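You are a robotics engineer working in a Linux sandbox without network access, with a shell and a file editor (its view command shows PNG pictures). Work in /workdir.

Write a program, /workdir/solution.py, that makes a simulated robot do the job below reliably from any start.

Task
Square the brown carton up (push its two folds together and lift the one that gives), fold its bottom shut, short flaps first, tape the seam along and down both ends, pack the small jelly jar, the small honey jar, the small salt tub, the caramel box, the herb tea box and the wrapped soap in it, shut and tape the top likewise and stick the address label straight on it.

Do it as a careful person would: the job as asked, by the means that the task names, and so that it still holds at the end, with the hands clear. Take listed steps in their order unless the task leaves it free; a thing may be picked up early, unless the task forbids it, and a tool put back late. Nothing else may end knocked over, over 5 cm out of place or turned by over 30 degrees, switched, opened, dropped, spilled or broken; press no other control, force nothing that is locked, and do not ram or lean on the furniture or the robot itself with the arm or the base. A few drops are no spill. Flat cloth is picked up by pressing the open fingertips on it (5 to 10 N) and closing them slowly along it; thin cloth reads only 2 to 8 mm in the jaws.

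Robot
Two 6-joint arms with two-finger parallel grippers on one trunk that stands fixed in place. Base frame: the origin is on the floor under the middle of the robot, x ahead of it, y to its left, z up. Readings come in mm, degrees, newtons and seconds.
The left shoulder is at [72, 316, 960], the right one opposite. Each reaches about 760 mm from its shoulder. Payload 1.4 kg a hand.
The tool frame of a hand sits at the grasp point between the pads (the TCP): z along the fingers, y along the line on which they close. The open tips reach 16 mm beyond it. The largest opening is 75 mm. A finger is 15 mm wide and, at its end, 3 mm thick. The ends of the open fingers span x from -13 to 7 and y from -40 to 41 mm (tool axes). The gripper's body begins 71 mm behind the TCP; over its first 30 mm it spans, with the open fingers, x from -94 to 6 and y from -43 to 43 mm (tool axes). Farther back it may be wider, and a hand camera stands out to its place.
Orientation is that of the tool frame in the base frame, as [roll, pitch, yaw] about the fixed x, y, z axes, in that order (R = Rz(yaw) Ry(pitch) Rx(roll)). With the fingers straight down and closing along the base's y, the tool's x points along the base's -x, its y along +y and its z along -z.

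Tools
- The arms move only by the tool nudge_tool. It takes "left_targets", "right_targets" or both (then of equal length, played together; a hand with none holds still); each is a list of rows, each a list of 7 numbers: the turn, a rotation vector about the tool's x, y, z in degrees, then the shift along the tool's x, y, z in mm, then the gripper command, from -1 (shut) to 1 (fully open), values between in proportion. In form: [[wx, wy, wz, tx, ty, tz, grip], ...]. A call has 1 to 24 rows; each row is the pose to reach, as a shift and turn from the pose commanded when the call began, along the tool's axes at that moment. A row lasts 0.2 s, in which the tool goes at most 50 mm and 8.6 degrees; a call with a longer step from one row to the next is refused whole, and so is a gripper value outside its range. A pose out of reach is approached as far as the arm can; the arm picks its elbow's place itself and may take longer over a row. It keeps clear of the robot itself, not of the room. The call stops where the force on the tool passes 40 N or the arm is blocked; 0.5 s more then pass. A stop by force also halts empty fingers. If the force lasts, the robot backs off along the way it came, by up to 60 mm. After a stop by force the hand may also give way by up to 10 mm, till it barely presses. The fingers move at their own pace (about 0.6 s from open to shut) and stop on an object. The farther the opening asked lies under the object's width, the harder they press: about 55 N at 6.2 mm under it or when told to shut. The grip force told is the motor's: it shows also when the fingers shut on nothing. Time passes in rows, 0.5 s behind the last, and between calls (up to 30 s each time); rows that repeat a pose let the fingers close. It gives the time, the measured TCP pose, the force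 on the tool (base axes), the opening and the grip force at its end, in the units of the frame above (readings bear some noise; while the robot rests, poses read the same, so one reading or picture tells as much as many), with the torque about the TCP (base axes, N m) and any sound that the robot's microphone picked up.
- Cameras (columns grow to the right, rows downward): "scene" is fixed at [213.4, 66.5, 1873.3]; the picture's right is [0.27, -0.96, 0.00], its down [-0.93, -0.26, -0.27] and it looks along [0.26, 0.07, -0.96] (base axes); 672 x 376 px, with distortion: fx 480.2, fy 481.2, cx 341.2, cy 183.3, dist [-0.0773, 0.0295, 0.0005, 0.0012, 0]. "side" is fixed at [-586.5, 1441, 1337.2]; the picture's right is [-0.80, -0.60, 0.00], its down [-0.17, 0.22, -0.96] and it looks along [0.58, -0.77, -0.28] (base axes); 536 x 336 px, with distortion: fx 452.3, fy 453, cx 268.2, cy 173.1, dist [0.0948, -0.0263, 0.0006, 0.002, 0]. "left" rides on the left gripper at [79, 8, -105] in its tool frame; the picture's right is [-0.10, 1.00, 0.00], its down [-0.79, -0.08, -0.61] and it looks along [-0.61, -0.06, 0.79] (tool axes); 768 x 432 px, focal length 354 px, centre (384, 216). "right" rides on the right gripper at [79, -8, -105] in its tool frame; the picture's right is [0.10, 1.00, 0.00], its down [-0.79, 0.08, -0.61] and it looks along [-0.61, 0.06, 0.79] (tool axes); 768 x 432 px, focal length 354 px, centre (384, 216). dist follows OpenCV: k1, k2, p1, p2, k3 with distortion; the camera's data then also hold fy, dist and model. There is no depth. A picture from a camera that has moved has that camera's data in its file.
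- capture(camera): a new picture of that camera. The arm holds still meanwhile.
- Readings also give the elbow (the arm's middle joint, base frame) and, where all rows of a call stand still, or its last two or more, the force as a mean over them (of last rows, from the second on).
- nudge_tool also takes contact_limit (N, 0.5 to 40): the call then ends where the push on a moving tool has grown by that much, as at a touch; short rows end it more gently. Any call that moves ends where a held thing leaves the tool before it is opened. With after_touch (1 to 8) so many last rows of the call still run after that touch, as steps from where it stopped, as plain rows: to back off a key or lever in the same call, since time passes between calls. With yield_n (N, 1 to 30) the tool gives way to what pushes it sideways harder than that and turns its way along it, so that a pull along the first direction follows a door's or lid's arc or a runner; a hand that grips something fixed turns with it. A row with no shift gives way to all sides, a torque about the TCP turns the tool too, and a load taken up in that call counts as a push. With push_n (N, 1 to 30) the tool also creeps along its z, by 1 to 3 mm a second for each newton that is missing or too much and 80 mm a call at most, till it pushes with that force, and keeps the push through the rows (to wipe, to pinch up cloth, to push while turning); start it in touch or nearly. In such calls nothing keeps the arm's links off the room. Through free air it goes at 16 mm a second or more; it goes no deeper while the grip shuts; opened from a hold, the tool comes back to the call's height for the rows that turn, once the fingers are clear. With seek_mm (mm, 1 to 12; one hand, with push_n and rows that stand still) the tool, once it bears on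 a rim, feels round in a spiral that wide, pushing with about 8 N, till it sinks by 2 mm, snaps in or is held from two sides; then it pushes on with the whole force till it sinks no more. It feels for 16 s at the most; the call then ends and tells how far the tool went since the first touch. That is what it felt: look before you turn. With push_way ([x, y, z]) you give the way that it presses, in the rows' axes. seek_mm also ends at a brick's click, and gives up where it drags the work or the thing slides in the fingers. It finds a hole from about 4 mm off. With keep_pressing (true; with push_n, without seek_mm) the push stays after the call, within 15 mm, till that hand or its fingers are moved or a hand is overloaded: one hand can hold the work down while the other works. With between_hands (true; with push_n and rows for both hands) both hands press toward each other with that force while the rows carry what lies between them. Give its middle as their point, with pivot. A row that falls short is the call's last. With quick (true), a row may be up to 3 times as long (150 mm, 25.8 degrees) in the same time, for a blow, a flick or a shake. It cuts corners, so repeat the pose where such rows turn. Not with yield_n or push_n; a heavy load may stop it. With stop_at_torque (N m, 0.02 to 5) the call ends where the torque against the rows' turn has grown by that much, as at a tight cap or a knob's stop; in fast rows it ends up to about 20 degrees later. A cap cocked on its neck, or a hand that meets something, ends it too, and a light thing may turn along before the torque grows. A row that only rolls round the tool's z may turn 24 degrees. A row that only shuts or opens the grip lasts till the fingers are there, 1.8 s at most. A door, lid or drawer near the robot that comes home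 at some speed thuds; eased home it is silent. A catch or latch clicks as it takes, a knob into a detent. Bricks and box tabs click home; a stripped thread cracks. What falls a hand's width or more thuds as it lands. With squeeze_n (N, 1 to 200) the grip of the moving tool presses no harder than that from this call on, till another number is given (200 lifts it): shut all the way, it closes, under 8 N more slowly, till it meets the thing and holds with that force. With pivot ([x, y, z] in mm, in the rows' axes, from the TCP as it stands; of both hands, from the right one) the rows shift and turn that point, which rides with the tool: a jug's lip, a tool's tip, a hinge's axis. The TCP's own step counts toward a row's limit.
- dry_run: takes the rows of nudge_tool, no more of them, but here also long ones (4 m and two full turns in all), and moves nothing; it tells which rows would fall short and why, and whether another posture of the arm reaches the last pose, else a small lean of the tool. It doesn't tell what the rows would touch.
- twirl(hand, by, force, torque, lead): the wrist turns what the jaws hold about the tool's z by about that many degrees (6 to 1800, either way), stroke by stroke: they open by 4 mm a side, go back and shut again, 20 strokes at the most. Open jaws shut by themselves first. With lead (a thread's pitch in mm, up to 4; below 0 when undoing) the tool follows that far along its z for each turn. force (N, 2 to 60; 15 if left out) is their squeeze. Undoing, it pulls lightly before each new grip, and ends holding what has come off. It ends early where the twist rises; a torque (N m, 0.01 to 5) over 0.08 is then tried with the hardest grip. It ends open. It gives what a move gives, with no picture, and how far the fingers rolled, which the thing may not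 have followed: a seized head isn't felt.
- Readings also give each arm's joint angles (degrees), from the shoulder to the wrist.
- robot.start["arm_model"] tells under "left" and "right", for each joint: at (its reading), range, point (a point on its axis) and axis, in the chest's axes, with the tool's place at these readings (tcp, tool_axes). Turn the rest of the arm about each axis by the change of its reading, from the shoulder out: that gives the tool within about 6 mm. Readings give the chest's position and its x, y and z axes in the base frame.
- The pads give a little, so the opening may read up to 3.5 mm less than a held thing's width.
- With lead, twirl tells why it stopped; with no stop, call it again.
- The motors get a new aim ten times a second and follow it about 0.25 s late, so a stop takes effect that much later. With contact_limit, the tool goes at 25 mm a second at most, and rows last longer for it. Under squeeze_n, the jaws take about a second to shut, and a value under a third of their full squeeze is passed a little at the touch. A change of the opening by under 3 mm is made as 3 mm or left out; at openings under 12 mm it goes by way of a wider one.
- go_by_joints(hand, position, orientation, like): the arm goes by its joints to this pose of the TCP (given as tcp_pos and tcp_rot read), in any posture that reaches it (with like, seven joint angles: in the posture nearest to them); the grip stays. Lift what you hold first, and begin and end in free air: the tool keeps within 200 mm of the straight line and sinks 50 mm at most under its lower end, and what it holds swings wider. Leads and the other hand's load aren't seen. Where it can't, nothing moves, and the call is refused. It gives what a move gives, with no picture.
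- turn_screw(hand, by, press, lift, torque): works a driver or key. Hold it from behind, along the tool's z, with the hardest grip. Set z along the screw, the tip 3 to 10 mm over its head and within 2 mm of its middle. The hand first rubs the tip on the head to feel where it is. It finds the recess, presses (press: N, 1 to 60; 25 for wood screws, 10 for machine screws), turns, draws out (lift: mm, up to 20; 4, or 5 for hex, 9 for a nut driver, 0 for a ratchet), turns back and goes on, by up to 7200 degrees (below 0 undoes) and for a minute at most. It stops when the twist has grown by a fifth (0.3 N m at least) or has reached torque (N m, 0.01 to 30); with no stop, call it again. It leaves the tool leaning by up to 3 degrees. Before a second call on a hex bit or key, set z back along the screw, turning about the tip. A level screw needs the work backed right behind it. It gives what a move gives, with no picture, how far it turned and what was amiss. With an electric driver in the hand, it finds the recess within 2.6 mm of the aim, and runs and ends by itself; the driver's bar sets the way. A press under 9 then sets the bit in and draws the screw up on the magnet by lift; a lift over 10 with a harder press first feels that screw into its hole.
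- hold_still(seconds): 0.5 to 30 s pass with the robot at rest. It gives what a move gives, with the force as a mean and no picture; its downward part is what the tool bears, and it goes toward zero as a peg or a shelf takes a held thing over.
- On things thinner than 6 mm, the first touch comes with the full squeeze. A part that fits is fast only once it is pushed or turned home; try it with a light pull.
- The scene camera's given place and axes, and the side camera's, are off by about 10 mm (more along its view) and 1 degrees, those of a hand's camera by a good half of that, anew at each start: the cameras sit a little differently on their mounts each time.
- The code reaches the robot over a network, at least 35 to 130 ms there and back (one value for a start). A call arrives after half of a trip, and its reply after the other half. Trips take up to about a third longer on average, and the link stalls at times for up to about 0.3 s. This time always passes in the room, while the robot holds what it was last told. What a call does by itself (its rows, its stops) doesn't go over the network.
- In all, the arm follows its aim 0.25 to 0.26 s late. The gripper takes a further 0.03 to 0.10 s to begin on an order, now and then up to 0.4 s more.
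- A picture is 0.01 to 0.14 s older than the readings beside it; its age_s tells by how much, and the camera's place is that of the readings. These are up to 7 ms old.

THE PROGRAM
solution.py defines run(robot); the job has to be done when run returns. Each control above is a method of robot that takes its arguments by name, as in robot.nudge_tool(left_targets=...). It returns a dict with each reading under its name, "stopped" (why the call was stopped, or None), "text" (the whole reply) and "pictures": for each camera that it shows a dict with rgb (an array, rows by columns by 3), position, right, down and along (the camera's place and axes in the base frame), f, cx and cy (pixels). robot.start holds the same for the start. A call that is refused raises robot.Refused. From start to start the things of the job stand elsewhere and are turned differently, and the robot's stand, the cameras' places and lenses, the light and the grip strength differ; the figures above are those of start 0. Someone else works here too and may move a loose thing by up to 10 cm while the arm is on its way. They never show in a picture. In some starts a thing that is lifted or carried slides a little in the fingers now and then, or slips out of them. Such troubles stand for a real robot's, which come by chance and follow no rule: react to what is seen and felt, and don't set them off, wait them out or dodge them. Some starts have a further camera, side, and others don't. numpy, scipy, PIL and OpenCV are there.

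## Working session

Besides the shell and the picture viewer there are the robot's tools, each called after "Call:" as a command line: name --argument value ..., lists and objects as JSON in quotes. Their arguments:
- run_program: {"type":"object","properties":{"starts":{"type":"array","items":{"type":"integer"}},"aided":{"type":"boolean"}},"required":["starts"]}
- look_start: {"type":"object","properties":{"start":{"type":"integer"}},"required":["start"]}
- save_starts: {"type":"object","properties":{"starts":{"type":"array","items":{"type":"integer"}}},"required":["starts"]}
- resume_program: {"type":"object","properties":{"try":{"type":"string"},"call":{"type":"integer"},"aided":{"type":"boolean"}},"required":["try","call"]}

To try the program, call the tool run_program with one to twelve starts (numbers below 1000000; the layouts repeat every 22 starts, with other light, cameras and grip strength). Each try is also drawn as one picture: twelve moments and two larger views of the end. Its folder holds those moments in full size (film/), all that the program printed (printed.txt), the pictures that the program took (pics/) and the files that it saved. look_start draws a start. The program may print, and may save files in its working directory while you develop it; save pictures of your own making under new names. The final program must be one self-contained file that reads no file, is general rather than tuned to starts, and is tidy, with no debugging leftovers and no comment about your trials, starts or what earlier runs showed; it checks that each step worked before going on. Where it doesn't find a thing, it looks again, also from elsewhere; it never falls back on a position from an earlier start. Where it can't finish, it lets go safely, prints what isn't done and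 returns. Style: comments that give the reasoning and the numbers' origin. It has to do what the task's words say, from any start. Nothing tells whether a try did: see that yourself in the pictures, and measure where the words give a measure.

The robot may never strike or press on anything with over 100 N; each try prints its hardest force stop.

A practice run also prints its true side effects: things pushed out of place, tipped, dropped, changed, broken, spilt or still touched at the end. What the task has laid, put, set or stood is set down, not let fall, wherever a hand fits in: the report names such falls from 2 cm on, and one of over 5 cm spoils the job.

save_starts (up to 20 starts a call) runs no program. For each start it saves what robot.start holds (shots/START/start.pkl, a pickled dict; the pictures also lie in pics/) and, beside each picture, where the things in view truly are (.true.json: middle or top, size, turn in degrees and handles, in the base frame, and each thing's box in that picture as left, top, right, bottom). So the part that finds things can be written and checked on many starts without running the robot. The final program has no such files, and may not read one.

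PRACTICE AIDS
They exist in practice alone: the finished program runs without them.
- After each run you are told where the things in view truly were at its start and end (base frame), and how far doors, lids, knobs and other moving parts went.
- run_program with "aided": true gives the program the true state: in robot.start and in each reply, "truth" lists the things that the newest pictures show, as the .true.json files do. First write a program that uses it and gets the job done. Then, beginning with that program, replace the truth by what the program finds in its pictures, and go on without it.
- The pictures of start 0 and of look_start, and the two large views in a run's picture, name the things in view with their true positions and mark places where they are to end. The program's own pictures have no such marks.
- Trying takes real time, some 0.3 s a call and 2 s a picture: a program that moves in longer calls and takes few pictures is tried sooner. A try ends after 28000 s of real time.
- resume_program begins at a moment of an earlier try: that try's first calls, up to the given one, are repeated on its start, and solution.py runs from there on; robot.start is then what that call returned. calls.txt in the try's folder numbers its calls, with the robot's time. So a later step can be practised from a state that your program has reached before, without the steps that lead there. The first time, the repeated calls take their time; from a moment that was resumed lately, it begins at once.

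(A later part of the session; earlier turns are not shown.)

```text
truly, at the start (base frame, mm): brown carton middle [435.0, 75.0, 722.0], turned -90.0 degrees; small jelly jar middle [362.0, 387.0, 751.0], turned 56.0 degrees; brown carton inside top [390.0, 75.0, 798.0], turned -90.0 degrees; small honey jar middle [395.0, 480.0, 751.0], turned 140.0 degrees; small salt tub middle [480.0, 237.0, 750.0], turned -178.0 degrees; caramel box middle [290.0, -399.0, 750.0], turned 2.0 degrees; herb tea box middle [350.0, -337.0, 752.0], turned -87.0 degrees; wrapped soap middle [277.0, -161.0, 737.0], turned -93.0 degrees; address label middle [505.0, 335.0, 795.0], turned -90.0 degrees; brown carton back bottom flap middle [346.0, -75.0, 731.0], turned to 0.0 degrees (shut 90.0, open 0.0); brown carton right bottom flap middle [350.0, -110.0, 724.0], turned to -0.0 degrees (shut 90.0, open 0.0); brown carton front bottom flap middle [346.0, 75.0, 722.0], turned to 0.0 degrees (shut 90.0, open 0.0); brown carton back wall middle [435.0, -75.0, 731.0], turned to 178.0 degrees (shut 90.0, open 0.0); brown carton left bottom flap middle [350.0, 110.0, 728.0], turned to 0.0 degrees (shut 90.0, open 0.0); brown carton right wall middle [435.0, -110.0, 724.0], turned to 2.0 degrees (shut 90.0, open 0.0); brown carton left wall middle [435.0, 110.0, 728.0], turned to 2.0 degrees (shut 90.0, open 0.0)
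truly, at the end (base frame, mm): brown carton middle [462.0, -113.0, 772.0], turned 150.0 degrees; small jelly jar middle [590.0, -51.0, 758.0], turned 27.0 degrees; brown carton inside top [500.0, -46.0, 728.0], turned 150.0 degrees; small honey jar middle [467.0, 22.0, 758.0], turned 44.0 degrees; small salt tub middle [526.0, -4.0, 753.0], turned 24.0 degrees; caramel box middle [426.0, -45.0, 757.0], turned 62.0 degrees; herb tea box middle [537.0, -105.0, 759.0], turned -35.0 degrees; wrapped soap middle [480.0, -72.0, 740.0], turned -30.0 degrees; address label middle [517.0, -14.0, 825.0], turned -119.0 degrees; label feeder middle [531.0, 335.0, 757.0], turned -90.0 degrees; brown carton front top flap middle [481.0, -80.0, 823.0], turned to 90.3 degrees (shut 90.0, open 0.0); red tape gun middle [550.0, -342.0, 749.0], turned 46.0 degrees; brown carton right top flap middle [435.0, -8.0, 819.0], turned to 90.0 degrees (shut 90.0, open 0.0); brown carton right wall middle [401.0, 10.0, 772.0], turned to 88.7 degrees (shut 90.0, open 0.0); brown carton left top flap middle [562.0, -82.0, 819.0], turned to 90.0 degrees (shut 90.0, open 0.0)
truly, parts that move: brown carton back bottom flap turns from 90 (shut) to 0 (open) degrees: 0 at the start, -1.6 to 90.3 on the way, 90 at the end; brown carton right bottom flap turns from 90 (shut) to 0 (open) degrees: -0 at the start, -0 to 120 on the way, 89.7 at the end; brown carton front bottom flap turns from 90 (shut) to 0 (open) degrees: 0 at the start, -1.3 to 90.3 on the way, 90 at the end; brown carton back wall turns from 90 (shut) to 0 (open) degrees: 178 at the start, 45 to 178 on the way, 91.3 at the end; brown carton left bottom flap turns from 90 (shut) to 0 (open) degrees: 0 at the start, -3.9 to 126.6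 on the way, 89.7 at the end; brown carton right wall turns from 90 (shut) to 0 (open) degrees: 2 at the start, 2 to 135 on the way, 88.7 at the end; brown carton left wall turns from 90 (shut) to 0 (open) degrees: 2 at the start, 2 to 135 on the way, 88.7 at the end; brown carton right top flap turns from 90 (shut) to 0 (open) degrees: -0 at the start, -0 to 103.4 on the way, 90 at the end

start 174: the program ran to its end; ended at 1024 s after 782 calls; force stops 0; side effects: none; picture: runs/131_start174/film.png
truly, at the start (base frame, mm): brown carton middle [563.0, 107.0, 722.0], turned -90.0 degrees; small jelly jar middle [356.0, 400.0, 751.0], turned -65.0 degrees; brown carton inside top [518.0, 106.0, 798.0], turned -90.0 degrees; small honey jar middle [409.0, 287.0, 751.0], turned 95.0 degrees; small salt tub middle [439.0, 444.0, 750.0], turned 81.0 degrees; caramel box middle [404.0, -231.0, 750.0], turned 114.0 degrees; herb tea box middle [364.0, -42.0, 752.0], turned 25.0 degrees; wrapped soap middle [388.0, -375.0, 737.0], turned 30.0 degrees; address label middle [553.0, 422.0, 795.0], turned -73.0 degrees; brown carton left bottom flap middle [478.0, 141.0, 728.0], turned to 0.0 degrees (shut 90.0, open 0.0); brown carton front bottom flap middle [474.0, 106.0, 722.0], turned to 0.0 degrees (shut 90.0, open 0.0); brown carton left wall middle [563.0, 142.0, 728.0], turned to 2.0 degrees (shut 90.0, open 0.0); label feeder middle [578.0, 430.0, 757.0], turned -73.0 degrees; brown carton back bottom flap middle [475.0, -44.0, 731.0], turned to 0.0 degrees (shut 90.0, open 0.0); brown carton left top flap middle [648.0, 142.0, 728.0], turned to 0.0 degrees (shut 90.0, open 0.0); brown carton right bottom flap middle [480.0, -79.0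, 724.0], turned to -0.0 degrees (shut 90.0, open 0.0)
truly, at the end (base frame, mm): brown carton middle [463.0, -116.0, 772.0], turned 147.0 degrees; small jelly jar middle [589.0, -59.0, 758.0], turned 54.0 degrees; brown carton inside top [504.0, -52.0, 728.0], turned 147.0 degrees; small honey jar middle [469.0, 18.0, 758.0], turned 96.0 degrees; small salt tub middle [526.0, -17.0, 753.0], turned -30.0 degrees; caramel box middle [423.0, -49.0, 757.0], turned 152.0 degrees; herb tea box middle [540.0, -122.0, 759.0], turned 57.0 degrees; wrapped soap middle [491.0, -78.0, 740.0], turned -34.0 degrees; address label middle [525.0, -24.0, 825.0], turned -123.0 degrees; brown carton front top flap middle [484.0, -84.0, 823.0], turned to 90.3 degrees (shut 90.0, open 0.0); brown carton right top flap middle [442.0, -10.0, 819.0], turned to 90.0 degrees (shut 90.0, open 0.0); brown carton right wall middle [409.0, 10.0, 772.0], turned to 88.6 degrees (shut 90.0, open 0.0); label feeder middle [578.0, 430.0, 757.0], turned -73.0 degrees; brown carton left top flap middle [564.0, -91.0, 819.0], turned to 90.0 degrees (shut 90.0, open 0.0); brown carton front bottom flap middle [484.0, -84.0, 722.0], turned to 90.0 degrees (shut 90.0, open 0.0)
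truly, parts that move: brown carton left bottom flap turns from 90 (shut) to 0 (open) degrees: 0 at the start, -4.6 to 118.6 on the way, 89.7 at the end; brown carton front bottom flap turns from 90 (shut) to 0 (open) degrees: 0 at the start, -1.5 to 90.3 on the way, 90 at the end; brown carton left wall turns from 90 (shut) to 0 (open) degrees: 2 at the start, 2 to 135 on the way, 88.6 at the end; brown carton back bottom flap turns from 90 (shut) to 0 (open) degrees: 0 at the start, -1.5 to 90.3 on the way, 90 at the end; brown carton left top flap turns from 90 (shut) to 0 (open) degrees: 0 at the start, 0 to 104 on the way, 90 at the end; brown carton right bottom flap turns from 90 (shut) to 0 (open) degrees: -0 at the start, -0 to 112.6 on the way, 89.7 at the end; brown carton back wall turns from 90 (shut) to 0 (open) degrees: 178 at the start, 45 to 178 on the way, 91.4 at the end; brown carton back top flap turns from 90 (shut) to 0 (open) degrees: 0 at the start, -0.2 to 90.3 on the way, 90.3 at the end

start 175: the program ran to its end; ended at 1062 s after 777 calls; force stops 0; side effects: none; picture: runs/131_start175/film.png
truly, at the start (base frame, mm): small jelly jar middle [390.0, 220.0, 751.0], turned 56.0 degrees; brown carton inside top [543.0, 230.0, 798.0], turned -123.0 degrees; small honey jar middle [477.0, 449.0, 751.0], turned -73.0 degrees; small salt tub middle [429.0, 598.0, 750.0], turned 85.0 degrees; caramel box middle [467.0, -246.0, 750.0], turned -179.0 degrees; herb tea box middle [449.0, -97.0, 752.0], turned -165.0 degrees; wrapped soap middle [432.0, -338.0, 737.0], turned 91.0 degrees; address label middle [676.0, 423.0, 795.0], turned -74.0 degrees; brown carton back bottom flap middle [424.0, 128.0, 731.0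], turned to 0.0 degrees (shut 90.0, open 0.0); brown carton right bottom flap middle [409.0, 96.0, 724.0], turned to -0.0 degrees (shut 90.0, open 0.0); brown carton front bottom flap middle [505.0, 254.0, 722.0], turned to 0.0 degrees (shut 90.0, open 0.0); brown carton left bottom flap middle [528.0, 281.0, 728.0], turned to 0.0 degrees (shut 90.0, open 0.0); brown carton back wall middle [499.0, 80.0, 731.0], turned to 178.0 degrees (shut 90.0, open 0.0); red tape gun middle [656.0, -286.0, 749.0], turned 52.0 degrees; brown carton left wall middle [599.0, 235.0, 728.0], turned to 2.0 degrees (shut 90.0, open 0.0); brown carton back top flap middle [574.0, 32.0, 731.0], turned to 0.0 degrees (shut 90.0, open 0.0)
truly, at the end (base frame, mm): brown carton middle [461.0, -118.0, 772.0], turned 149.0 degrees; small jelly jar middle [576.0, -54.0, 758.0], turned -113.0 degrees; brown carton inside top [500.0, -52.0, 728.0], turned 149.0 degrees; small honey jar middle [465.0, 22.0, 758.0], turned -159.0 degrees; small salt tub middle [527.0, -10.0, 753.0], turned -27.0 degrees; caramel box middle [425.0, -48.0, 757.0], turned -120.0 degrees; herb tea box middle [540.0, -124.0, 759.0], turned -122.0 degrees; wrapped soap middle [487.0, -75.0, 740.0], turned -31.0 degrees; address label middle [518.0, -20.0, 825.0], turned -121.0 degrees; brown carton front top flap middle [480.0, -85.0, 823.0], turned to 90.3 degrees (shut 90.0, open 0.0); brown carton right top flap middle [437.0, -13.0, 819.0], turned to 90.0 degrees (shut 90.0, open 0.0); brown carton right wall middle [404.0, 6.0, 772.0], turned to 89.2 degrees (shut 90.0, open 0.0); brown carton front bottom flap middle [480.0, -85.0, 722.0], turned to 90.0 degrees (shut 90.0, open 0.0); brown carton left top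 flap middle [563.0, -90.0, 819.0], turned to 90.0 degrees (shut 90.0, open 0.0); brown carton back top flap middle [519.0, -18.0, 823.0], turned to 90.3 degrees (shut 90.0, open 0.0)
truly, parts that move: brown carton back bottom flap turns from 90 (shut) to 0 (open) degrees: 0 at the start, -1.5 to 90.3 on the way, 90 at the end; brown carton right bottom flap turns from 90 (shut) to 0 (open) degrees: -0 at the start, -0 to 120.6 on the way, 89.7 at the end; brown carton front bottom flap turns from 90 (shut) to 0 (open) degrees: 0 at the start, -1.5 to 90.3 on the way, 90 at the end; brown carton left bottom flap turns from 90 (shut) to 0 (open) degrees: 0 at the start, -4.8 to 118.6 on the way, 89.7 at the end; brown carton back wall turns from 90 (shut) to 0 (open) degrees: 178 at the start, 45 to 178 on the way, 90.8 at the end; brown carton left wall turns from 90 (shut) to 0 (open) degrees: 2 at the start, 2 to 135 on the way, 89.2 at the end; brown carton back top flap turns from 90 (shut) to 0 (open) degrees: 0 at the start, -1.2 to 90.3 on the way, 90.3 at the end; brown carton right top flap turns from 90 (shut) to 0 (open) degrees: -0 at the start, -0 to 104.8 on the way, 90 at the end

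start 176: the program ran to its end; ended at 1177 s after 862 calls; force stops 0; side effects: none; picture: runs/131_start176/film.png
truly, at the start (base frame, mm): brown carton middle [485.0, 175.0, 722.0], turned -90.0 degrees; small jelly jar middle [340.0, 425.0, 751.0], turned -107.0 degrees; brown carton inside top [440.0, 175.0, 798.0], turned -90.0 degrees; small honey jar middle [504.0, 555.0, 751.0], turned -140.0 degrees; small salt tub middle [410.0, 564.0, 750.0], turned 30.0 degrees; caramel box middle [331.0, -255.0, 750.0], turned 83.0 degrees; herb tea box middle [400.0, -237.0, 752.0], turned -87.0 degrees; wrapped soap middle [400.0, -404.0, 737.0], turned -46.0 degrees; address label middle [555.0, 435.0, 795.0], turned -90.0 degrees; brown carton back bottom flap middle [396.0, 25.0, 731.0], turned to 0.0 degrees (shut 90.0, open 0.0); brown carton left bottom flap middle [400.0, 210.0, 728.0], turned to 0.0 degrees (shut 90.0, open 0.0); brown carton front bottom flap middle [396.0, 175.0, 722.0], turned to 0.0 degrees (shut 90.0, open 0.0); brown carton back wall middle [485.0, 25.0, 731.0], turned to 178.0 degrees (shut 90.0, open 0.0); brown carton left wall middle [485.0, 210.0, 728.0], turned to 2.0 degrees (shut 90.0, open 0.0); brown carton left top flap middle [570.0, 210.0, 728.0], turned to 0.0 degrees (shut 90.0, open 0.0); brown carton back top flap middle [574.0, 25.0, 731.0], turned to 0.0 degrees (shut 90.0, open 0.0)
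truly, at the end (base frame, mm): brown carton middle [425.0, -90.0, 772.0], turned 152.0 degrees; small jelly jar middle [553.0, -18.0, 758.0], turned 127.0 degrees; brown carton inside top [461.0, -22.0, 728.0], turned 152.0 degrees; small honey jar middle [423.0, 48.0, 758.0], turned 156.0 degrees; small salt tub middle [483.0, 20.0, 753.0], turned -77.0 degrees; caramel box middle [379.0, -26.0, 757.0], turned 153.0 degrees; herb tea box middle [496.0, -85.0, 759.0], turned -29.0 degrees; wrapped soap middle [445.0, -49.0, 740.0], turned -28.0 degrees; address label middle [476.0, 11.0, 825.0], turned -117.0 degrees; brown carton front top flap middle [443.0, -56.0, 823.0], turned to 90.3 degrees (shut 90.0, open 0.0); brown carton right wall middle [360.0, 31.0, 772.0], turned to 88.8 degrees (shut 90.0, open 0.0); brown carton right top flap middle [394.0, 14.0, 819.0], turned to 90.0 degrees (shut 90.0, open 0.0); label feeder middle [581.0, 435.0, 757.0], turned -90.0 degrees; brown carton back top flap middle [476.0, 14.0, 823.0], turned to 90.3 degrees (shut 90.0, open 0.0); brown carton left top flap middle [524.0, -56.0, 819.0], turned to 90.0 degrees (shut 90.0, open 0.0); brown carton front bottom flap middle [443.0, -56.0, 722.0], turned to 90.0 degrees (shut 90.0, open 0.0)
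truly, parts that move: brown carton back bottom flap turns from 90 (shut) to 0 (open) degrees: 0 at the start, -1.4 to 90.3 on the way, 90 at the end; brown carton left bottom flap turns from 90 (shut) to 0 (open) degrees: 0 at the start, -4.1 to 114.6 on the way, 89.7 at the end; brown carton front bottom flap turns from 90 (shut) to 0 (open) degrees: 0 at the start, -0.1 to 90.3 on the way, 90 at the end; brown carton back wall turns from 90 (shut) to 0 (open) degrees: 178 at the start, 45 to 178 on the way, 91.2 at the end; brown carton left wall turns from 90 (shut) to 0 (open) degrees: 2 at the start, 2 to 135 on the way, 88.8 at the end; brown carton left top flap turns from 90 (shut) to 0 (open) degrees: 0 at the start, 0 to 104 on the way, 90 at the end; brown carton back top flap turns from 90 (shut) to 0 (open) degrees: 0 at the start, -2.6 to 90.3 on the way, 90.3 at the end; brown carton right bottom flap turns from 90 (shut) to 0 (open) degrees: -0 at the start, -0 to 120.9 on the way, 89.7 at the end

start 177: the program ran to its end; ended at 1049 s after 799 calls; force stops 0; side effects: none; picture: runs/131_start177/film.png
truly, at the start (base frame, mm): brown carton middle [539.0, -40.0, 722.0], turned -100.0 degrees; small jelly jar middle [438.0, 242.0, 751.0], turned -137.0 degrees; brown carton inside top [495.0, -32.0, 798.0], turned -100.0 degrees; small honey jar middle [545.0, 364.0, 751.0], turned -42.0 degrees; small salt tub middle [525.0, 496.0, 750.0], turned 70.0 degrees; caramel box middle [377.0, -52.0, 750.0], turned -107.0 degrees; herb tea box middle [419.0, -373.0, 752.0], turned -89.0 degrees; wrapped soap middle [419.0, -461.0, 737.0], turned -116.0 degrees; address label middle [659.0, 353.0, 795.0], turned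 -99.0 degrees; brown carton right bottom flap middle [425.0, -208.0, 724.0], turned to -0.0 degrees (shut 90.0, open 0.0); brown carton back bottom flap middle [427.0, -173.0, 731.0], turned to 0.0 degrees (shut 90.0, open 0.0); brown carton right wall middle [508.0, -223.0, 724.0], turned to 2.0 degrees (shut 90.0, open 0.0)
truly, at the end (base frame, mm): brown carton middle [459.0, -119.0, 772.0], turned 149.0 degrees; small jelly jar middle [588.0, -60.0, 758.0], turned -4.0 degrees; brown carton inside top [499.0, -54.0, 728.0], turned 149.0 degrees; small honey jar middle [470.0, 8.0, 758.0], turned -143.0 degrees; small salt tub middle [527.0, -18.0, 753.0], turned -22.0 degrees; caramel box middle [422.0, -58.0, 757.0], turned 57.0 degrees; herb tea box middle [546.0, -119.0, 759.0], turned -36.0 degrees; wrapped soap middle [492.0, -76.0, 740.0], turned 150.0 degrees; address label middle [524.0, -26.0, 825.0], turned -121.0 degrees; brown carton front top flap middle [479.0, -87.0, 823.0], turned to 90.3 degrees (shut 90.0, open 0.0); brown carton right top flap middle [436.0, -14.0, 819.0], turned to 90.0 degrees (shut 90.0, open 0.0); brown carton right wall middle [403.0, 5.0, 772.0], turned to 88.8 degrees (shut 90.0, open 0.0); brown carton front bottom flap middle [479.0, -87.0, 722.0], turned to 90.0 degrees (shut 90.0, open 0.0); brown carton left top flap middle [561.0, -92.0, 819.0], turned to 90.0 degrees (shut 90.0, open 0.0); brown carton back top flap middle [517.0, -19.0, 823.0], turned to 90.3 degrees (shut 90.0, open 0.0)
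truly, parts that move: brown carton right bottom flap turns from 90 (shut) to 0 (open) degrees: -0 at the start, -0 to 117.6 on the way, 89.7 at the end; brown carton back bottom flap turns from 90 (shut) to 0 (open) degrees: 0 at the start, -1.5 to 90.3 on the way, 90 at the end; brown carton right wall turns from 90 (shut) to 0 (open) degrees: 2 at the start, 2 to 135 on the way, 88.8 at the end; brown carton back wall turns from 90 (shut) to 0 (open) degrees: 178 at the start, 45 to 178 on the way, 91.2 at the end; brown carton back top flap turns from 90 (shut) to 0 (open) degrees: 0 at the start, -1.9 to 90.3 on the way, 90.3 at the end; brown carton front bottom flap turns from 90 (shut) to 0 (open) degrees: 0 at the start, -1.4 to 90.3 on the way, 90 at the end; brown carton right top flap turns from 90 (shut) to 0 (open) degrees: -0 at the start, -0.1 to 108.9 on the way, 90 at the end; brown carton left bottom flap turns from 90 (shut) to 0 (open) degrees: 0 at the start, -4.5 to 124.5 on the way, 89.7 at the end

start 178: the program ran to its end; ended at 1105 s after 811 calls; force stops 0; side effects: none; picture: runs/131_start178/film.png
truly, at the start (base frame, mm): brown carton middle [505.0, 40.0, 722.0], turned -76.0 degrees; small jelly jar middle [498.0, 254.0, 751.0], turned -110.0 degrees; brown carton inside top [462.0, 29.0, 798.0], turned -76.0 degrees; small honey jar middle [543.0, 456.0, 751.0], turned -111.0 degrees; small salt tub middle [417.0, 254.0, 750.0], turned -90.0 degrees; caramel box middle [398.0, -213.0, 750.0], turned 176.0 degrees; herb tea box middle [437.0, -357.0, 752.0], turned 25.0 degrees; wrapped soap middle [412.0, -453.0, 737.0], turned -157.0 degrees; address label middle [698.0, 325.0, 795.0], turned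 -122.0 degrees; brown carton back bottom flap middle [456.0, -127.0, 731.0], turned to 0.0 degrees (shut 90.0, open 0.0); brown carton front bottom flap middle [419.0, 18.0, 722.0], turned to 0.0 degrees (shut 90.0, open 0.0); brown carton left bottom flap middle [414.0, 53.0, 728.0], turned to 0.0 degrees (shut 90.0, open 0.0); brown carton back wall middle [542.0, -105.0, 731.0], turned to 178.0 degrees (shut 90.0, open 0.0); brown carton left wall middle [496.0, 74.0, 728.0], turned to 2.0 degrees (shut 90.0, open 0.0); brown carton back top flap middle [628.0, -83.0, 731.0], turned to 0.0 degrees (shut 90.0, open 0.0); brown carton front top flap middle [591.0, 63.0, 722.0], turned to 0.0 degrees (shut 90.0, open 0.0)
truly, at the end (base frame, mm): brown carton middle [457.0, -118.0, 772.0], turned 148.0 degrees; small jelly jar middle [590.0, -57.0, 758.0], turned 115.0 degrees; brown carton inside top [498.0, -53.0, 728.0], turned 148.0 degrees; small honey jar middle [475.0, 14.0, 758.0], turned 7.0 degrees; small salt tub middle [531.0, -15.0, 755.0], turned -173.0 degrees; caramel box middle [423.0, -57.0, 757.0], turned -37.0 degrees; herb tea box middle [541.0, -118.0, 759.0], turned 53.0 degrees; wrapped soap middle [490.0, -75.0, 740.0], turned 148.0 degrees; address label middle [520.0, -23.0, 825.0], turned -121.0 degrees; brown carton front top flap middle [478.0, -85.0, 823.0], turned to 90.3 degrees (shut 90.0, open 0.0); brown carton right top flap middle [435.0, -12.0, 819.0], turned to 90.0 degrees (shut 90.0, open 0.0); brown carton right wall middle [402.0, 8.0, 772.0], turned to 88.7 degrees (shut 90.0, open 0.0); brown carton left top flap middle [559.0, -92.0, 819.0], turned to 90.0 degrees (shut 90.0, open 0.0); brown carton front bottom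 flap middle [478.0, -85.0, 722.0], turned to 90.0 degrees (shut 90.0, open 0.0); brown carton back top flap middle [516.0, -18.0, 823.0], turned to 90.3 degrees (shut 90.0, open 0.0)
truly, parts that move: brown carton back bottom flap turns from 90 (shut) to 0 (open) degrees: 0 at the start, -1.3 to 90.3 on the way, 90 at the end; brown carton front bottom flap turns from 90 (shut) to 0 (open) degrees: 0 at the start, 0 to 90.3 on the way, 90 at the end; brown carton left bottom flap turns from 90 (shut) to 0 (open) degrees: 0 at the start, -4 to 102 on the way, 89.7 at the end; brown carton back wall turns from 90 (shut) to 0 (open) degrees: 178 at the start, 45 to 178 on the way, 91.3 at the end; brown carton left wall turns from 90 (shut) to 0 (open) degrees: 2 at the start, 2 to 135 on the way, 88.7 at the end; brown carton back top flap turns from 90 (shut) to 0 (open) degrees: 0 at the start, -1.5 to 90.3 on the way, 90.3 at the end; brown carton front top flap turns from 90 (shut) to 0 (open) degrees: 0 at the start, -2 to 90.3 on the way, 90.3 at the end; brown carton right bottom flap turns from 90 (shut) to 0 (open) degrees: -0 at the start, -0 to 117.6 on the way, 89.7 at the end

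start 179: the program ran to its end; ended at 1027 s after 778 calls; force stops 0; side effects: none; picture: runs/131_start179/film.png
truly, at the start (base frame, mm): brown carton middle [364.0, 57.0, 722.0], turned -78.0 degrees; small jelly jar middle [370.0, 397.0, 751.0], turned -86.0 degrees; brown carton inside top [320.0, 47.0, 798.0], turned -78.0 degrees; small honey jar middle [318.0, 269.0, 751.0], turned -157.0 degrees; small salt tub middle [610.0, 220.0, 750.0], turned 178.0 degrees; caramel box middle [320.0, -263.0, 750.0], turned -111.0 degrees; herb tea box middle [301.0, -369.0, 752.0], turned -13.0 degrees; wrapped soap middle [303.0, -492.0, 737.0], turned 139.0 degrees; address label middle [504.0, 385.0, 795.0], turned -78.0 degrees; brown carton left wall middle [356.0, 91.0, 728.0], turned to 2.0 degrees (shut 90.0, open 0.0); brown carton back bottom flap middle [309.0, -109.0, 731.0], turned to 0.0 degrees (shut 90.0, open 0.0); brown carton left top flap middle [439.0, 109.0, 728.0], turned to 0.0 degrees (shut 90.0, open 0.0); brown carton left bottom flap middle [273.0, 73.0, 728.0], turned to 0.0 degrees (shut 90.0, open 0.0); brown carton back wall middle [396.0, -90.0, 731.0], turned to 178.0 degrees (shut 90.0, open 0.0); brown carton front top flap middle [451.0, 76.0, 722.0], turned to 0.0 degrees (shut 90.0, open 0.0); brown carton front bottom flap middle [277.0, 38.0, 722.0], turned to 0.0 degrees (shut 90.0, open 0.0)
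truly, at the end (base frame, mm): brown carton middle [463.0, -121.0, 772.0], turned 148.0 degrees; small jelly jar middle [588.0, -58.0, 758.0], turned 131.0 degrees; brown carton inside top [504.0, -56.0, 728.0], turned 148.0 degrees; small honey jar middle [469.0, 15.0, 758.0], turned 110.0 degrees; small salt tub middle [532.0, -14.0, 753.0], turned 43.0 degrees; caramel box middle [419.0, -53.0, 757.0], turned -27.0 degrees; herb tea box middle [539.0, -120.0, 759.0], turned 57.0 degrees; address label middle [522.0, -27.0, 825.0], turned -123.0 degrees; label feeder middle [529.0, 391.0, 757.0], turned -78.0 degrees; red tape gun middle [525.0, -335.0, 749.0], turned 53.0 degrees; brown carton front top flap middle [483.0, -88.0, 823.0], turned to 90.3 degrees (shut 90.0, open 0.0); brown carton right top flap middle [441.0, -15.0, 819.0], turned to 90.0 degrees (shut 90.0, open 0.0); brown carton right wall middle [408.0, 5.0, 772.0], turned to 88.7 degrees (shut 90.0, open 0.0); brown carton front bottom flap middle [483.0, -88.0, 722.0], turned to 90.0 degrees (shut 90.0, open 0.0); brown carton left top flap middle [565.0, -94.0, 819.0], turned to 90.0 degrees (shut 90.0, open 0.0)
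truly, parts that move: brown carton left wall turns from 90 (shut) to 0 (open) degrees: 2 at the start, 2 to 135 on the way, 88.7 at the end; brown carton back bottom flap turns from 90 (shut) to 0 (open) degrees: 0 at the start, -1.4 to 90.3 on the way, 90 at the end; brown carton left top flap turns from 90 (shut) to 0 (open) degrees: 0 at the start, 0 to 105 on the way, 90 at the end; brown carton left bottom flap turns from 90 (shut) to 0 (open) degrees: 0 at the start, -4.1 to 116 on the way, 89.7 at the end; brown carton back wall turns from 90 (shut) to 0 (open) degrees: 178 at the start, 45 to 178 on the way, 91.3 at the end; brown carton front top flap turns from 90 (shut) to 0 (open) degrees: 0 at the start, -2.5 to 90.3 on the way, 90.3 at the end; brown carton front bottom flap turns from 90 (shut) to 0 (open) degrees: 0 at the start, 0 to 90.3 on the way, 90 at the end; brown carton right bottom flap turns from 90 (shut) to 0 (open) degrees: -0 at the start, -0 to 116.5 on the way, 89.7 at the end

start 180: the program ran to its end; ended at 1058 s after 802 calls; force stops 1, the hardest at 40 N; side effects: none; picture: runs/131_start180/film.png
truly, at the start (base frame, mm): brown carton middle [474.0, 34.0, 722.0], turned -113.0 degrees; small jelly jar middle [358.0, 284.0, 751.0], turned -172.0 degrees; brown carton inside top [433.0, 52.0, 798.0], turned -113.0 degrees; small honey jar middle [567.0, 372.0, 751.0], turned -87.0 degrees; small salt tub middle [332.0, 403.0, 750.0], turned 77.0 degrees; caramel box middle [315.0, -237.0, 750.0], turned -46.0 degrees; herb tea box middle [315.0, -417.0, 752.0], turned 110.0 degrees; wrapped soap middle [310.0, -554.0, 737.0], turned -158.0 degrees; address label middle [563.0, 261.0,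 795.0], turned -111.0 degrees; brown carton left bottom flap middle [409.0, 100.0, 728.0], turned to 0.0 degrees (shut 90.0, open 0.0); brown carton front bottom flap middle [392.0, 69.0, 722.0], turned to 0.0 degrees (shut 90.0, open 0.0); brown carton back bottom flap middle [333.0, -69.0, 731.0], turned to 0.0 degrees (shut 90.0, open 0.0); brown carton right bottom flap middle [323.0, -103.0, 724.0], turned to -0.0 degrees (shut 90.0, open 0.0); brown carton left wall middle [487.0, 66.0, 728.0], turned to 2.0 degrees (shut 90.0, open 0.0); brown carton back wall middle [415.0, -104.0, 731.0], turned to 178.0 degrees (shut 90.0, open 0.0); label feeder middle [588.0, 252.0, 757.0], turned -111.0 degrees
truly, at the end (base frame, mm): brown carton middle [472.0, -128.0, 846.0], turned -34.0 degrees; small jelly jar middle [358.0, 284.0, 751.0], turned -172.0 degrees; brown carton inside top [514.0, -64.0, 891.0], turned -34.0 degrees; small honey jar middle [567.0, 372.0, 751.0], turned -87.0 degrees; small salt tub middle [332.0, 403.0, 750.0], turned 77.0 degrees; caramel box middle [404.0, -387.0, 750.0], turned -45.0 degrees; herb tea box middle [315.0, -417.0, 752.0], turned 110.0 degrees; wrapped soap middle [310.0, -554.0, 737.0], turned -158.0 degrees; address label middle [563.0, 261.0, 795.0], turned -111.0 degrees; brown carton front bottom flap middle [488.0, -103.0, 921.0], turned to 51.6 degrees (shut 90.0, open 0.0); brown carton front top flap middle [472.0, -128.0, 758.0], turned to 0.3 degrees (shut 90.0, open 0.0); brown carton left bottom flap middle [453.0, -23.0, 895.0], turned to 87.1 degrees (shut 90.0, open 0.0); brown carton left wall middle [421.0, -2.0, 846.0], turned to 89.9 degrees (shut 90.0, open 0.0); red tape gun middle [545.0,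 -412.0, 749.0], turned 47.0 degrees; brown carton right bottom flap middle [576.0, -105.0, 895.0], turned to 87.1 degrees (shut 90.0, open 0.0); label feeder middle [588.0, 252.0, 757.0], turned -111.0 degrees
truly, parts that move: brown carton left bottom flap turns from 90 (shut) to 0 (open) degrees: 0 at the start, -3.7 to 116.7 on the way, 87.1 at the end; brown carton front bottom flap turns from 90 (shut) to 0 (open) degrees: 0 at the start, -1.5 to 90.3 on the way, 51.6 at the end; brown carton back bottom flap turns from 90 (shut) to 0 (open) degrees: 0 at the start, -4 to 90.3 on the way, 51.6 at the end; brown carton right bottom flap turns from 90 (shut) to 0 (open) degrees: -0 at the start, -0 to 119.5 on the way, 87.1 at the end; brown carton left wall turns from 90 (shut) to 0 (open) degrees: 2 at the start, 2 to 134 on the way, 89.9 at the end; brown carton back wall turns from 90 (shut) to 0 (open) degrees: 178 at the start, 46 to 178 on the way, 90.1 at the end; brown carton back top flap turns from 90 (shut) to 0 (open) degrees: 0 at the start, -0.3 to 1.1 on the way, -0.3 at the end; brown carton right wall turns from 90 (shut) to 0 (open) degrees: 2 at the start, 2 to 134 on the way, 89.9 at the end
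Stopped: the carton could not be pushed into place. Not done: taping the bottom, turning the carton over, packing it, folding its top shut, taping the top, sticking the label on, putting the tape gun back.

start 181: the program ran to its end; ended at 1207 s after 919 calls; force stops 0; side effects: none; picture: runs/131_start181/film.png
truly, at the start (base frame, mm): brown carton middle [375.0, 41.0, 722.0], turned -71.0 degrees; small jelly jar middle [425.0, 487.0, 751.0], turned -49.0 degrees; brown carton inside top [333.0, 26.0, 798.0], turned -71.0 degrees; small honey jar middle [332.0, 524.0, 751.0], turned 158.0 degrees; small salt tub middle [342.0, 341.0, 750.0], turned 165.0 degrees; caramel box middle [320.0, -279.0, 750.0], turned 98.0 degrees; herb tea box middle [358.0, -371.0, 752.0], turned -66.0 degrees; wrapped soap middle [342.0, -502.0, 737.0], turned -157.0 degrees; address label middle [467.0, 282.0, 795.0], turned -115.0 degrees; brown carton back bottom flap middle [340.0, -130.0, 731.0], turned to 0.0 degrees (shut 90.0, open 0.0); brown carton back wall middle [424.0, -101.0, 731.0], turned to 178.0 degrees (shut 90.0, open 0.0); brown carton front bottom flap middle [291.0, 12.0, 722.0], turned to 0.0 degrees (shut 90.0, open 0.0); brown carton left bottom flap middle [283.0, 46.0, 728.0], turned to 0.0 degrees (shut 90.0, open 0.0); brown carton left wall middle [364.0, 74.0, 728.0], turned to 2.0 degrees (shut 90.0, open 0.0); brown carton back top flap middle [508.0, -72.0, 731.0], turned to 0.0 degrees (shut 90.0, open 0.0); label feeder middle [491.0, 271.0, 757.0], turned -115.0 degrees
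truly, at the end (base frame, mm): brown carton middle [446.0, -199.0, 772.0], turned 143.0 degrees; small jelly jar middle [577.0, -158.0, 758.0], turned -109.0 degrees; brown carton inside top [492.0, -138.0, 728.0], turned 143.0 degrees; small honey jar middle [463.0, -62.0, 758.0], turned 67.0 degrees; small salt tub middle [516.0, -106.0, 753.0], turned 47.0 degrees; caramel box middle [420.0, -131.0, 757.0], turned 146.0 degrees; herb tea box middle [519.0, -204.0, 759.0], turned -38.0 degrees; wrapped soap middle [473.0, -164.0, 740.0], turned 143.0 degrees; address label middle [508.0, -106.0, 825.0], turned -127.0 degrees; brown carton front top flap middle [469.0, -168.0, 823.0], turned to 90.3 degrees (shut 90.0, open 0.0); label feeder middle [491.0, 271.0, 757.0], turned -115.0 degrees; brown carton right top flap middle [433.0, -91.0, 819.0], turned to 90.0 degrees (shut 90.0, open 0.0); brown carton right wall middle [402.0, -69.0, 772.0], turned to 88.6 degrees (shut 90.0, open 0.0); brown carton left top flap middle [549.0, -182.0, 819.0], turned to 90.0 degrees (shut 90.0, open 0.0); brown carton front bottom flap middle [469.0, -168.0, 722.0], turned to 90.0 degrees (shut 90.0, open 0.0); brown carton back top flap middle [513.0, -105.0, 823.0], turned to 90.3 degrees (shut 90.0, open 0.0)
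truly, parts that move: brown carton back bottom flap turns from 90 (shut) to 0 (open) degrees: 0 at the start, -1.5 to 90.3 on the way, 90 at the end; brown carton back wall turns from 90 (shut) to 0 (open) degrees: 178 at the start, 45 to 178 on the way, 91.4 at the end; brown carton front bottom flap turns from 90 (shut) to 0 (open) degrees: 0 at the start, -1.5 to 90.3 on the way, 90 at the end; brown carton left bottom flap turns from 90 (shut) to 0 (open) degrees: 0 at the start, -5.2 to 113 on the way, 89.7 at the end; brown carton left wall turns from 90 (shut) to 0 (open) degrees: 2 at the start, 2 to 135 on the way, 88.6 at the end; brown carton back top flap turns from 90 (shut) to 0 (open) degrees: 0 at the start, -1.8 to 90.3 on the way, 90.3 at the end; brown carton left top flap turns from 90 (shut) to 0 (open) degrees: 0 at the start, 0 to 107.6 on the way, 90 at the end; brown carton right bottom flap turns from 90 (shut) to 0 (open) degrees: -0 at the start, -0 to 119.1 on the way, 89.8 at the end
```

```bash
cd /workdir && cmp solution.py final_131.py; python3 dev/tapes.py 131 | cut -c15-; python3 - <<'E'
import glob,os
d='/workdir/runs/131_start180'
ps={int(os.path.basename(f).split('_')[0]):f for f in glob.glob(d+'/pics/*.png')}
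print(' '.join(f"{n}{ps[n].split('_')[-1][0]}" for n in sorted(ps) if n>200))
E
sed -n '/^def seal/,$p' src/i_tape.py; grep -n "could not be pushed into place" -B32 src/*.py | cut -d- -f3- | cut -c1-170
```

```text
131_start170 [366, 782]
131_start171 [351, 469, 869]
131_start172 [351, 759]
131_start173 [363, 791]
131_start174 [360, 751]
131_start175 [359, 759]
131_start176 [384, 805]
131_start177 [356, 769]
131_start178 [393, 794]
131_start179 [340, 762]
131_start180 [457, 584, 713]
131_start181 [370, 499, 904]
207s 208l 209r 225s 226l 227r 230s 231l 232r 251s 252l 253r 268s 269l 270r 289s 290l 291r 306s 307r 325s 326l 339s 340l 341r 351s 352l 353r 360s 361l 362r 369s 370l 371r 378s 379l 380r 387s 388l 389r 396s 397l 398r 405s 406l 407r 414s 415l 416r 423s 424l 425r 432s 433l 434r 436s 437r 442s 443l 454s 455l 456r 458l 460r 463s 464l 465r 466s 467l 468r 469s 470l 471r 478s 479l 480r 487s 488l 489r 496s 497l 498r 505s 506l 507r 514s 515l 516r 523s 524l 525r 532s 533l 534r 541s 542l 543r 550s 551l 552r 559s 560l 561r 563s 564r 569s 570l 581s 582l 583r 585l 587r 590s 591l 592r 593s 594l 595r 596s 597l 598r 605s 606l 607r 614s 615l 616r 623s 624l 625r 632s 633l 634r 641s 642l 643r 650s 651l 652r 659s 660l 661r 668s 669l 670r 677s 678l 679r 687s 688l 689r 691s 692r 697s 698l 710s 711l 712r 714l 716r 719s 720l 721r 722s 723l 724r 725s 726l 727r 734s 735l 736r 744s 745l 746r 753s 754l 755r 763s 764l 765r 772s 773l 774r 781s 782l 783r 790s 791l 792r 799s 800l 801r 808s 809l 810r 817s 818l 819r 826s 827r
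def seal(bot, place):
    """Tapes the folded flaps, with another strip if the first has left gaps."""
    L = bot.left
    for _ in range(5):
        if not bot.carton.taped:
            check_fold(bot)
        shove(bot, place)
        take_gun(bot)
        follow(bot, bot.carton, None, L)
        with suppress(Failed):  # what has come of it is judged by the pictures
            tape(bot)
        lift(bot, L, height=50)
        rest(bot, L)
        put_gun(bot)
        x, state = bot.carton.x, bot.carton.state
        recognise(bot, Carton(np.r_[x[:3], [90] * 5], state, taped=True), Carton(np.r_[x[:4], 88, 88, 51, 51], state))
        if not bare(bot):
            bot.carton.x[3:], bot.carton.taped = 90, True
            return
    raise Failed('the tape does not cover the seam and its ends')
    """Pushes the folded carton to its place with a fingertip, each time on the spot of wall that lies farthest out."""
    carton = bot.carton
    spots = V(*[(along, side * HALF, carton.placed(carton.x)[0][2] - TABLE - 12) for along in (-80, 80) for side in (-1, 1)])
    spots = np.r_[spots, spots[:2] * Z + V(-X, X) * (LONG / 2 + CARD)]

    def best_push(p, inward, depth):
        Rs = V(*[leaning(tilt, heading(inward) + az, camera) for tilt in (-15, 5, 30, 45, 60) for az in range(-60, 61, 30)
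                 for camera in range(0, 360, 30)])
        there = bot.obstacles(carton) + Carton(np.r_[carton.x[:2] + inward[:2] * depth, carton.x[2:]], carton.state).blocks()
        merits = V(*[np.minimum(bot.rate(arm, (p - inward * 20 - Rs @ TIP)[:, None], Rs[:, None], 0, bot.obstacles()),
                                bot.rate(arm, (p + inward * depth - Rs @ TIP)[:, None], Rs[:, None], 0, there, 10) + 10)
                     for arm in bot.arms])
        i, j = np.unravel_index(merits.argmax(), merits.shape)
        return depth + 5 * min(0, merits[i, j] - 22), bot.arms[i], Rs[j], p, inward, depth

    for _ in range(10):
        if astray(carton, place) < within:
            return
        ps, inwards = local(carton.x, spots), V(Y, -Y, Y, -Y, X, -X) @ rot(Z, carton.x[2]).T
        depths = ((local(place, spots) - ps) * inwards).sum(1)
        depths *= min(1, 50 / depths.max())
        merit, arm, R, p, inward, depth = max((best_push(*push) for push in zip(ps, inwards, depths) if push[2] > 0),
                                              key=lambda push: push[0])
        if merit < -30:
            break
        bot.go(arm, p - inward * 20, R, -1, point=TIP)
        bot.creep(arm, [(p + inward * d, None, None, 0 * X) for d in (*np.arange(0, depth, 12), depth, depth)], most=7)
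        bot.move(arm, p + inward * (depth - 20), force=0 * X, point=TIP, rows=3)
        carton.x[:2] += inward[:2] * depth / 2
        watch(bot, arm)
        follow(bot, carton, None, *bot.arms)
    if astray(carton, place) > within + 18:
src/h_fold.py:333:        raise Failed('the carton could not be pushed into place')
```

View /workdir/runs/131_start180/film.png

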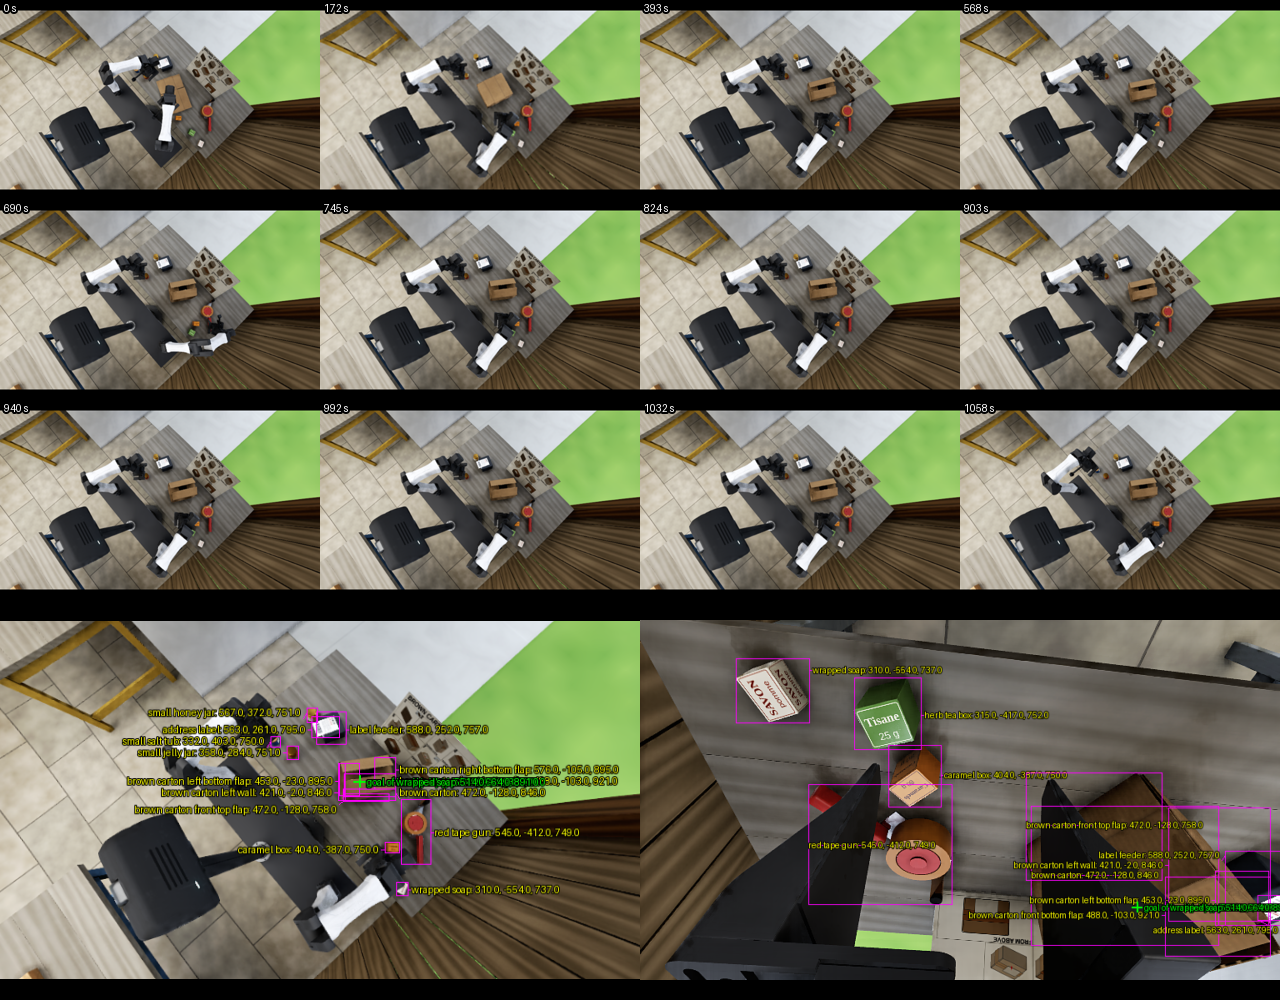

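```bash
cd /workdir; ls v/tapes_131_*; cmp solution.py final_131.py && echo same; wc -l solution.py; ls
```

```text
v/tapes_131_0.png
v/tapes_131_1.png
v/tapes_131_2.png
v/tapes_131_3.png
v/tapes_131_4.png
same
3004 solution.py
__pycache__
build.py
chk.py
dev
final_123.py
final_124.py
final_126.py
final_131.py
mont.py
pics
runs
shots
solution.py
src
src_107
src_108
src_112
src_114
src_115
src_117
src_122
src_123
src_124
src_126
src_131
start0
v
```

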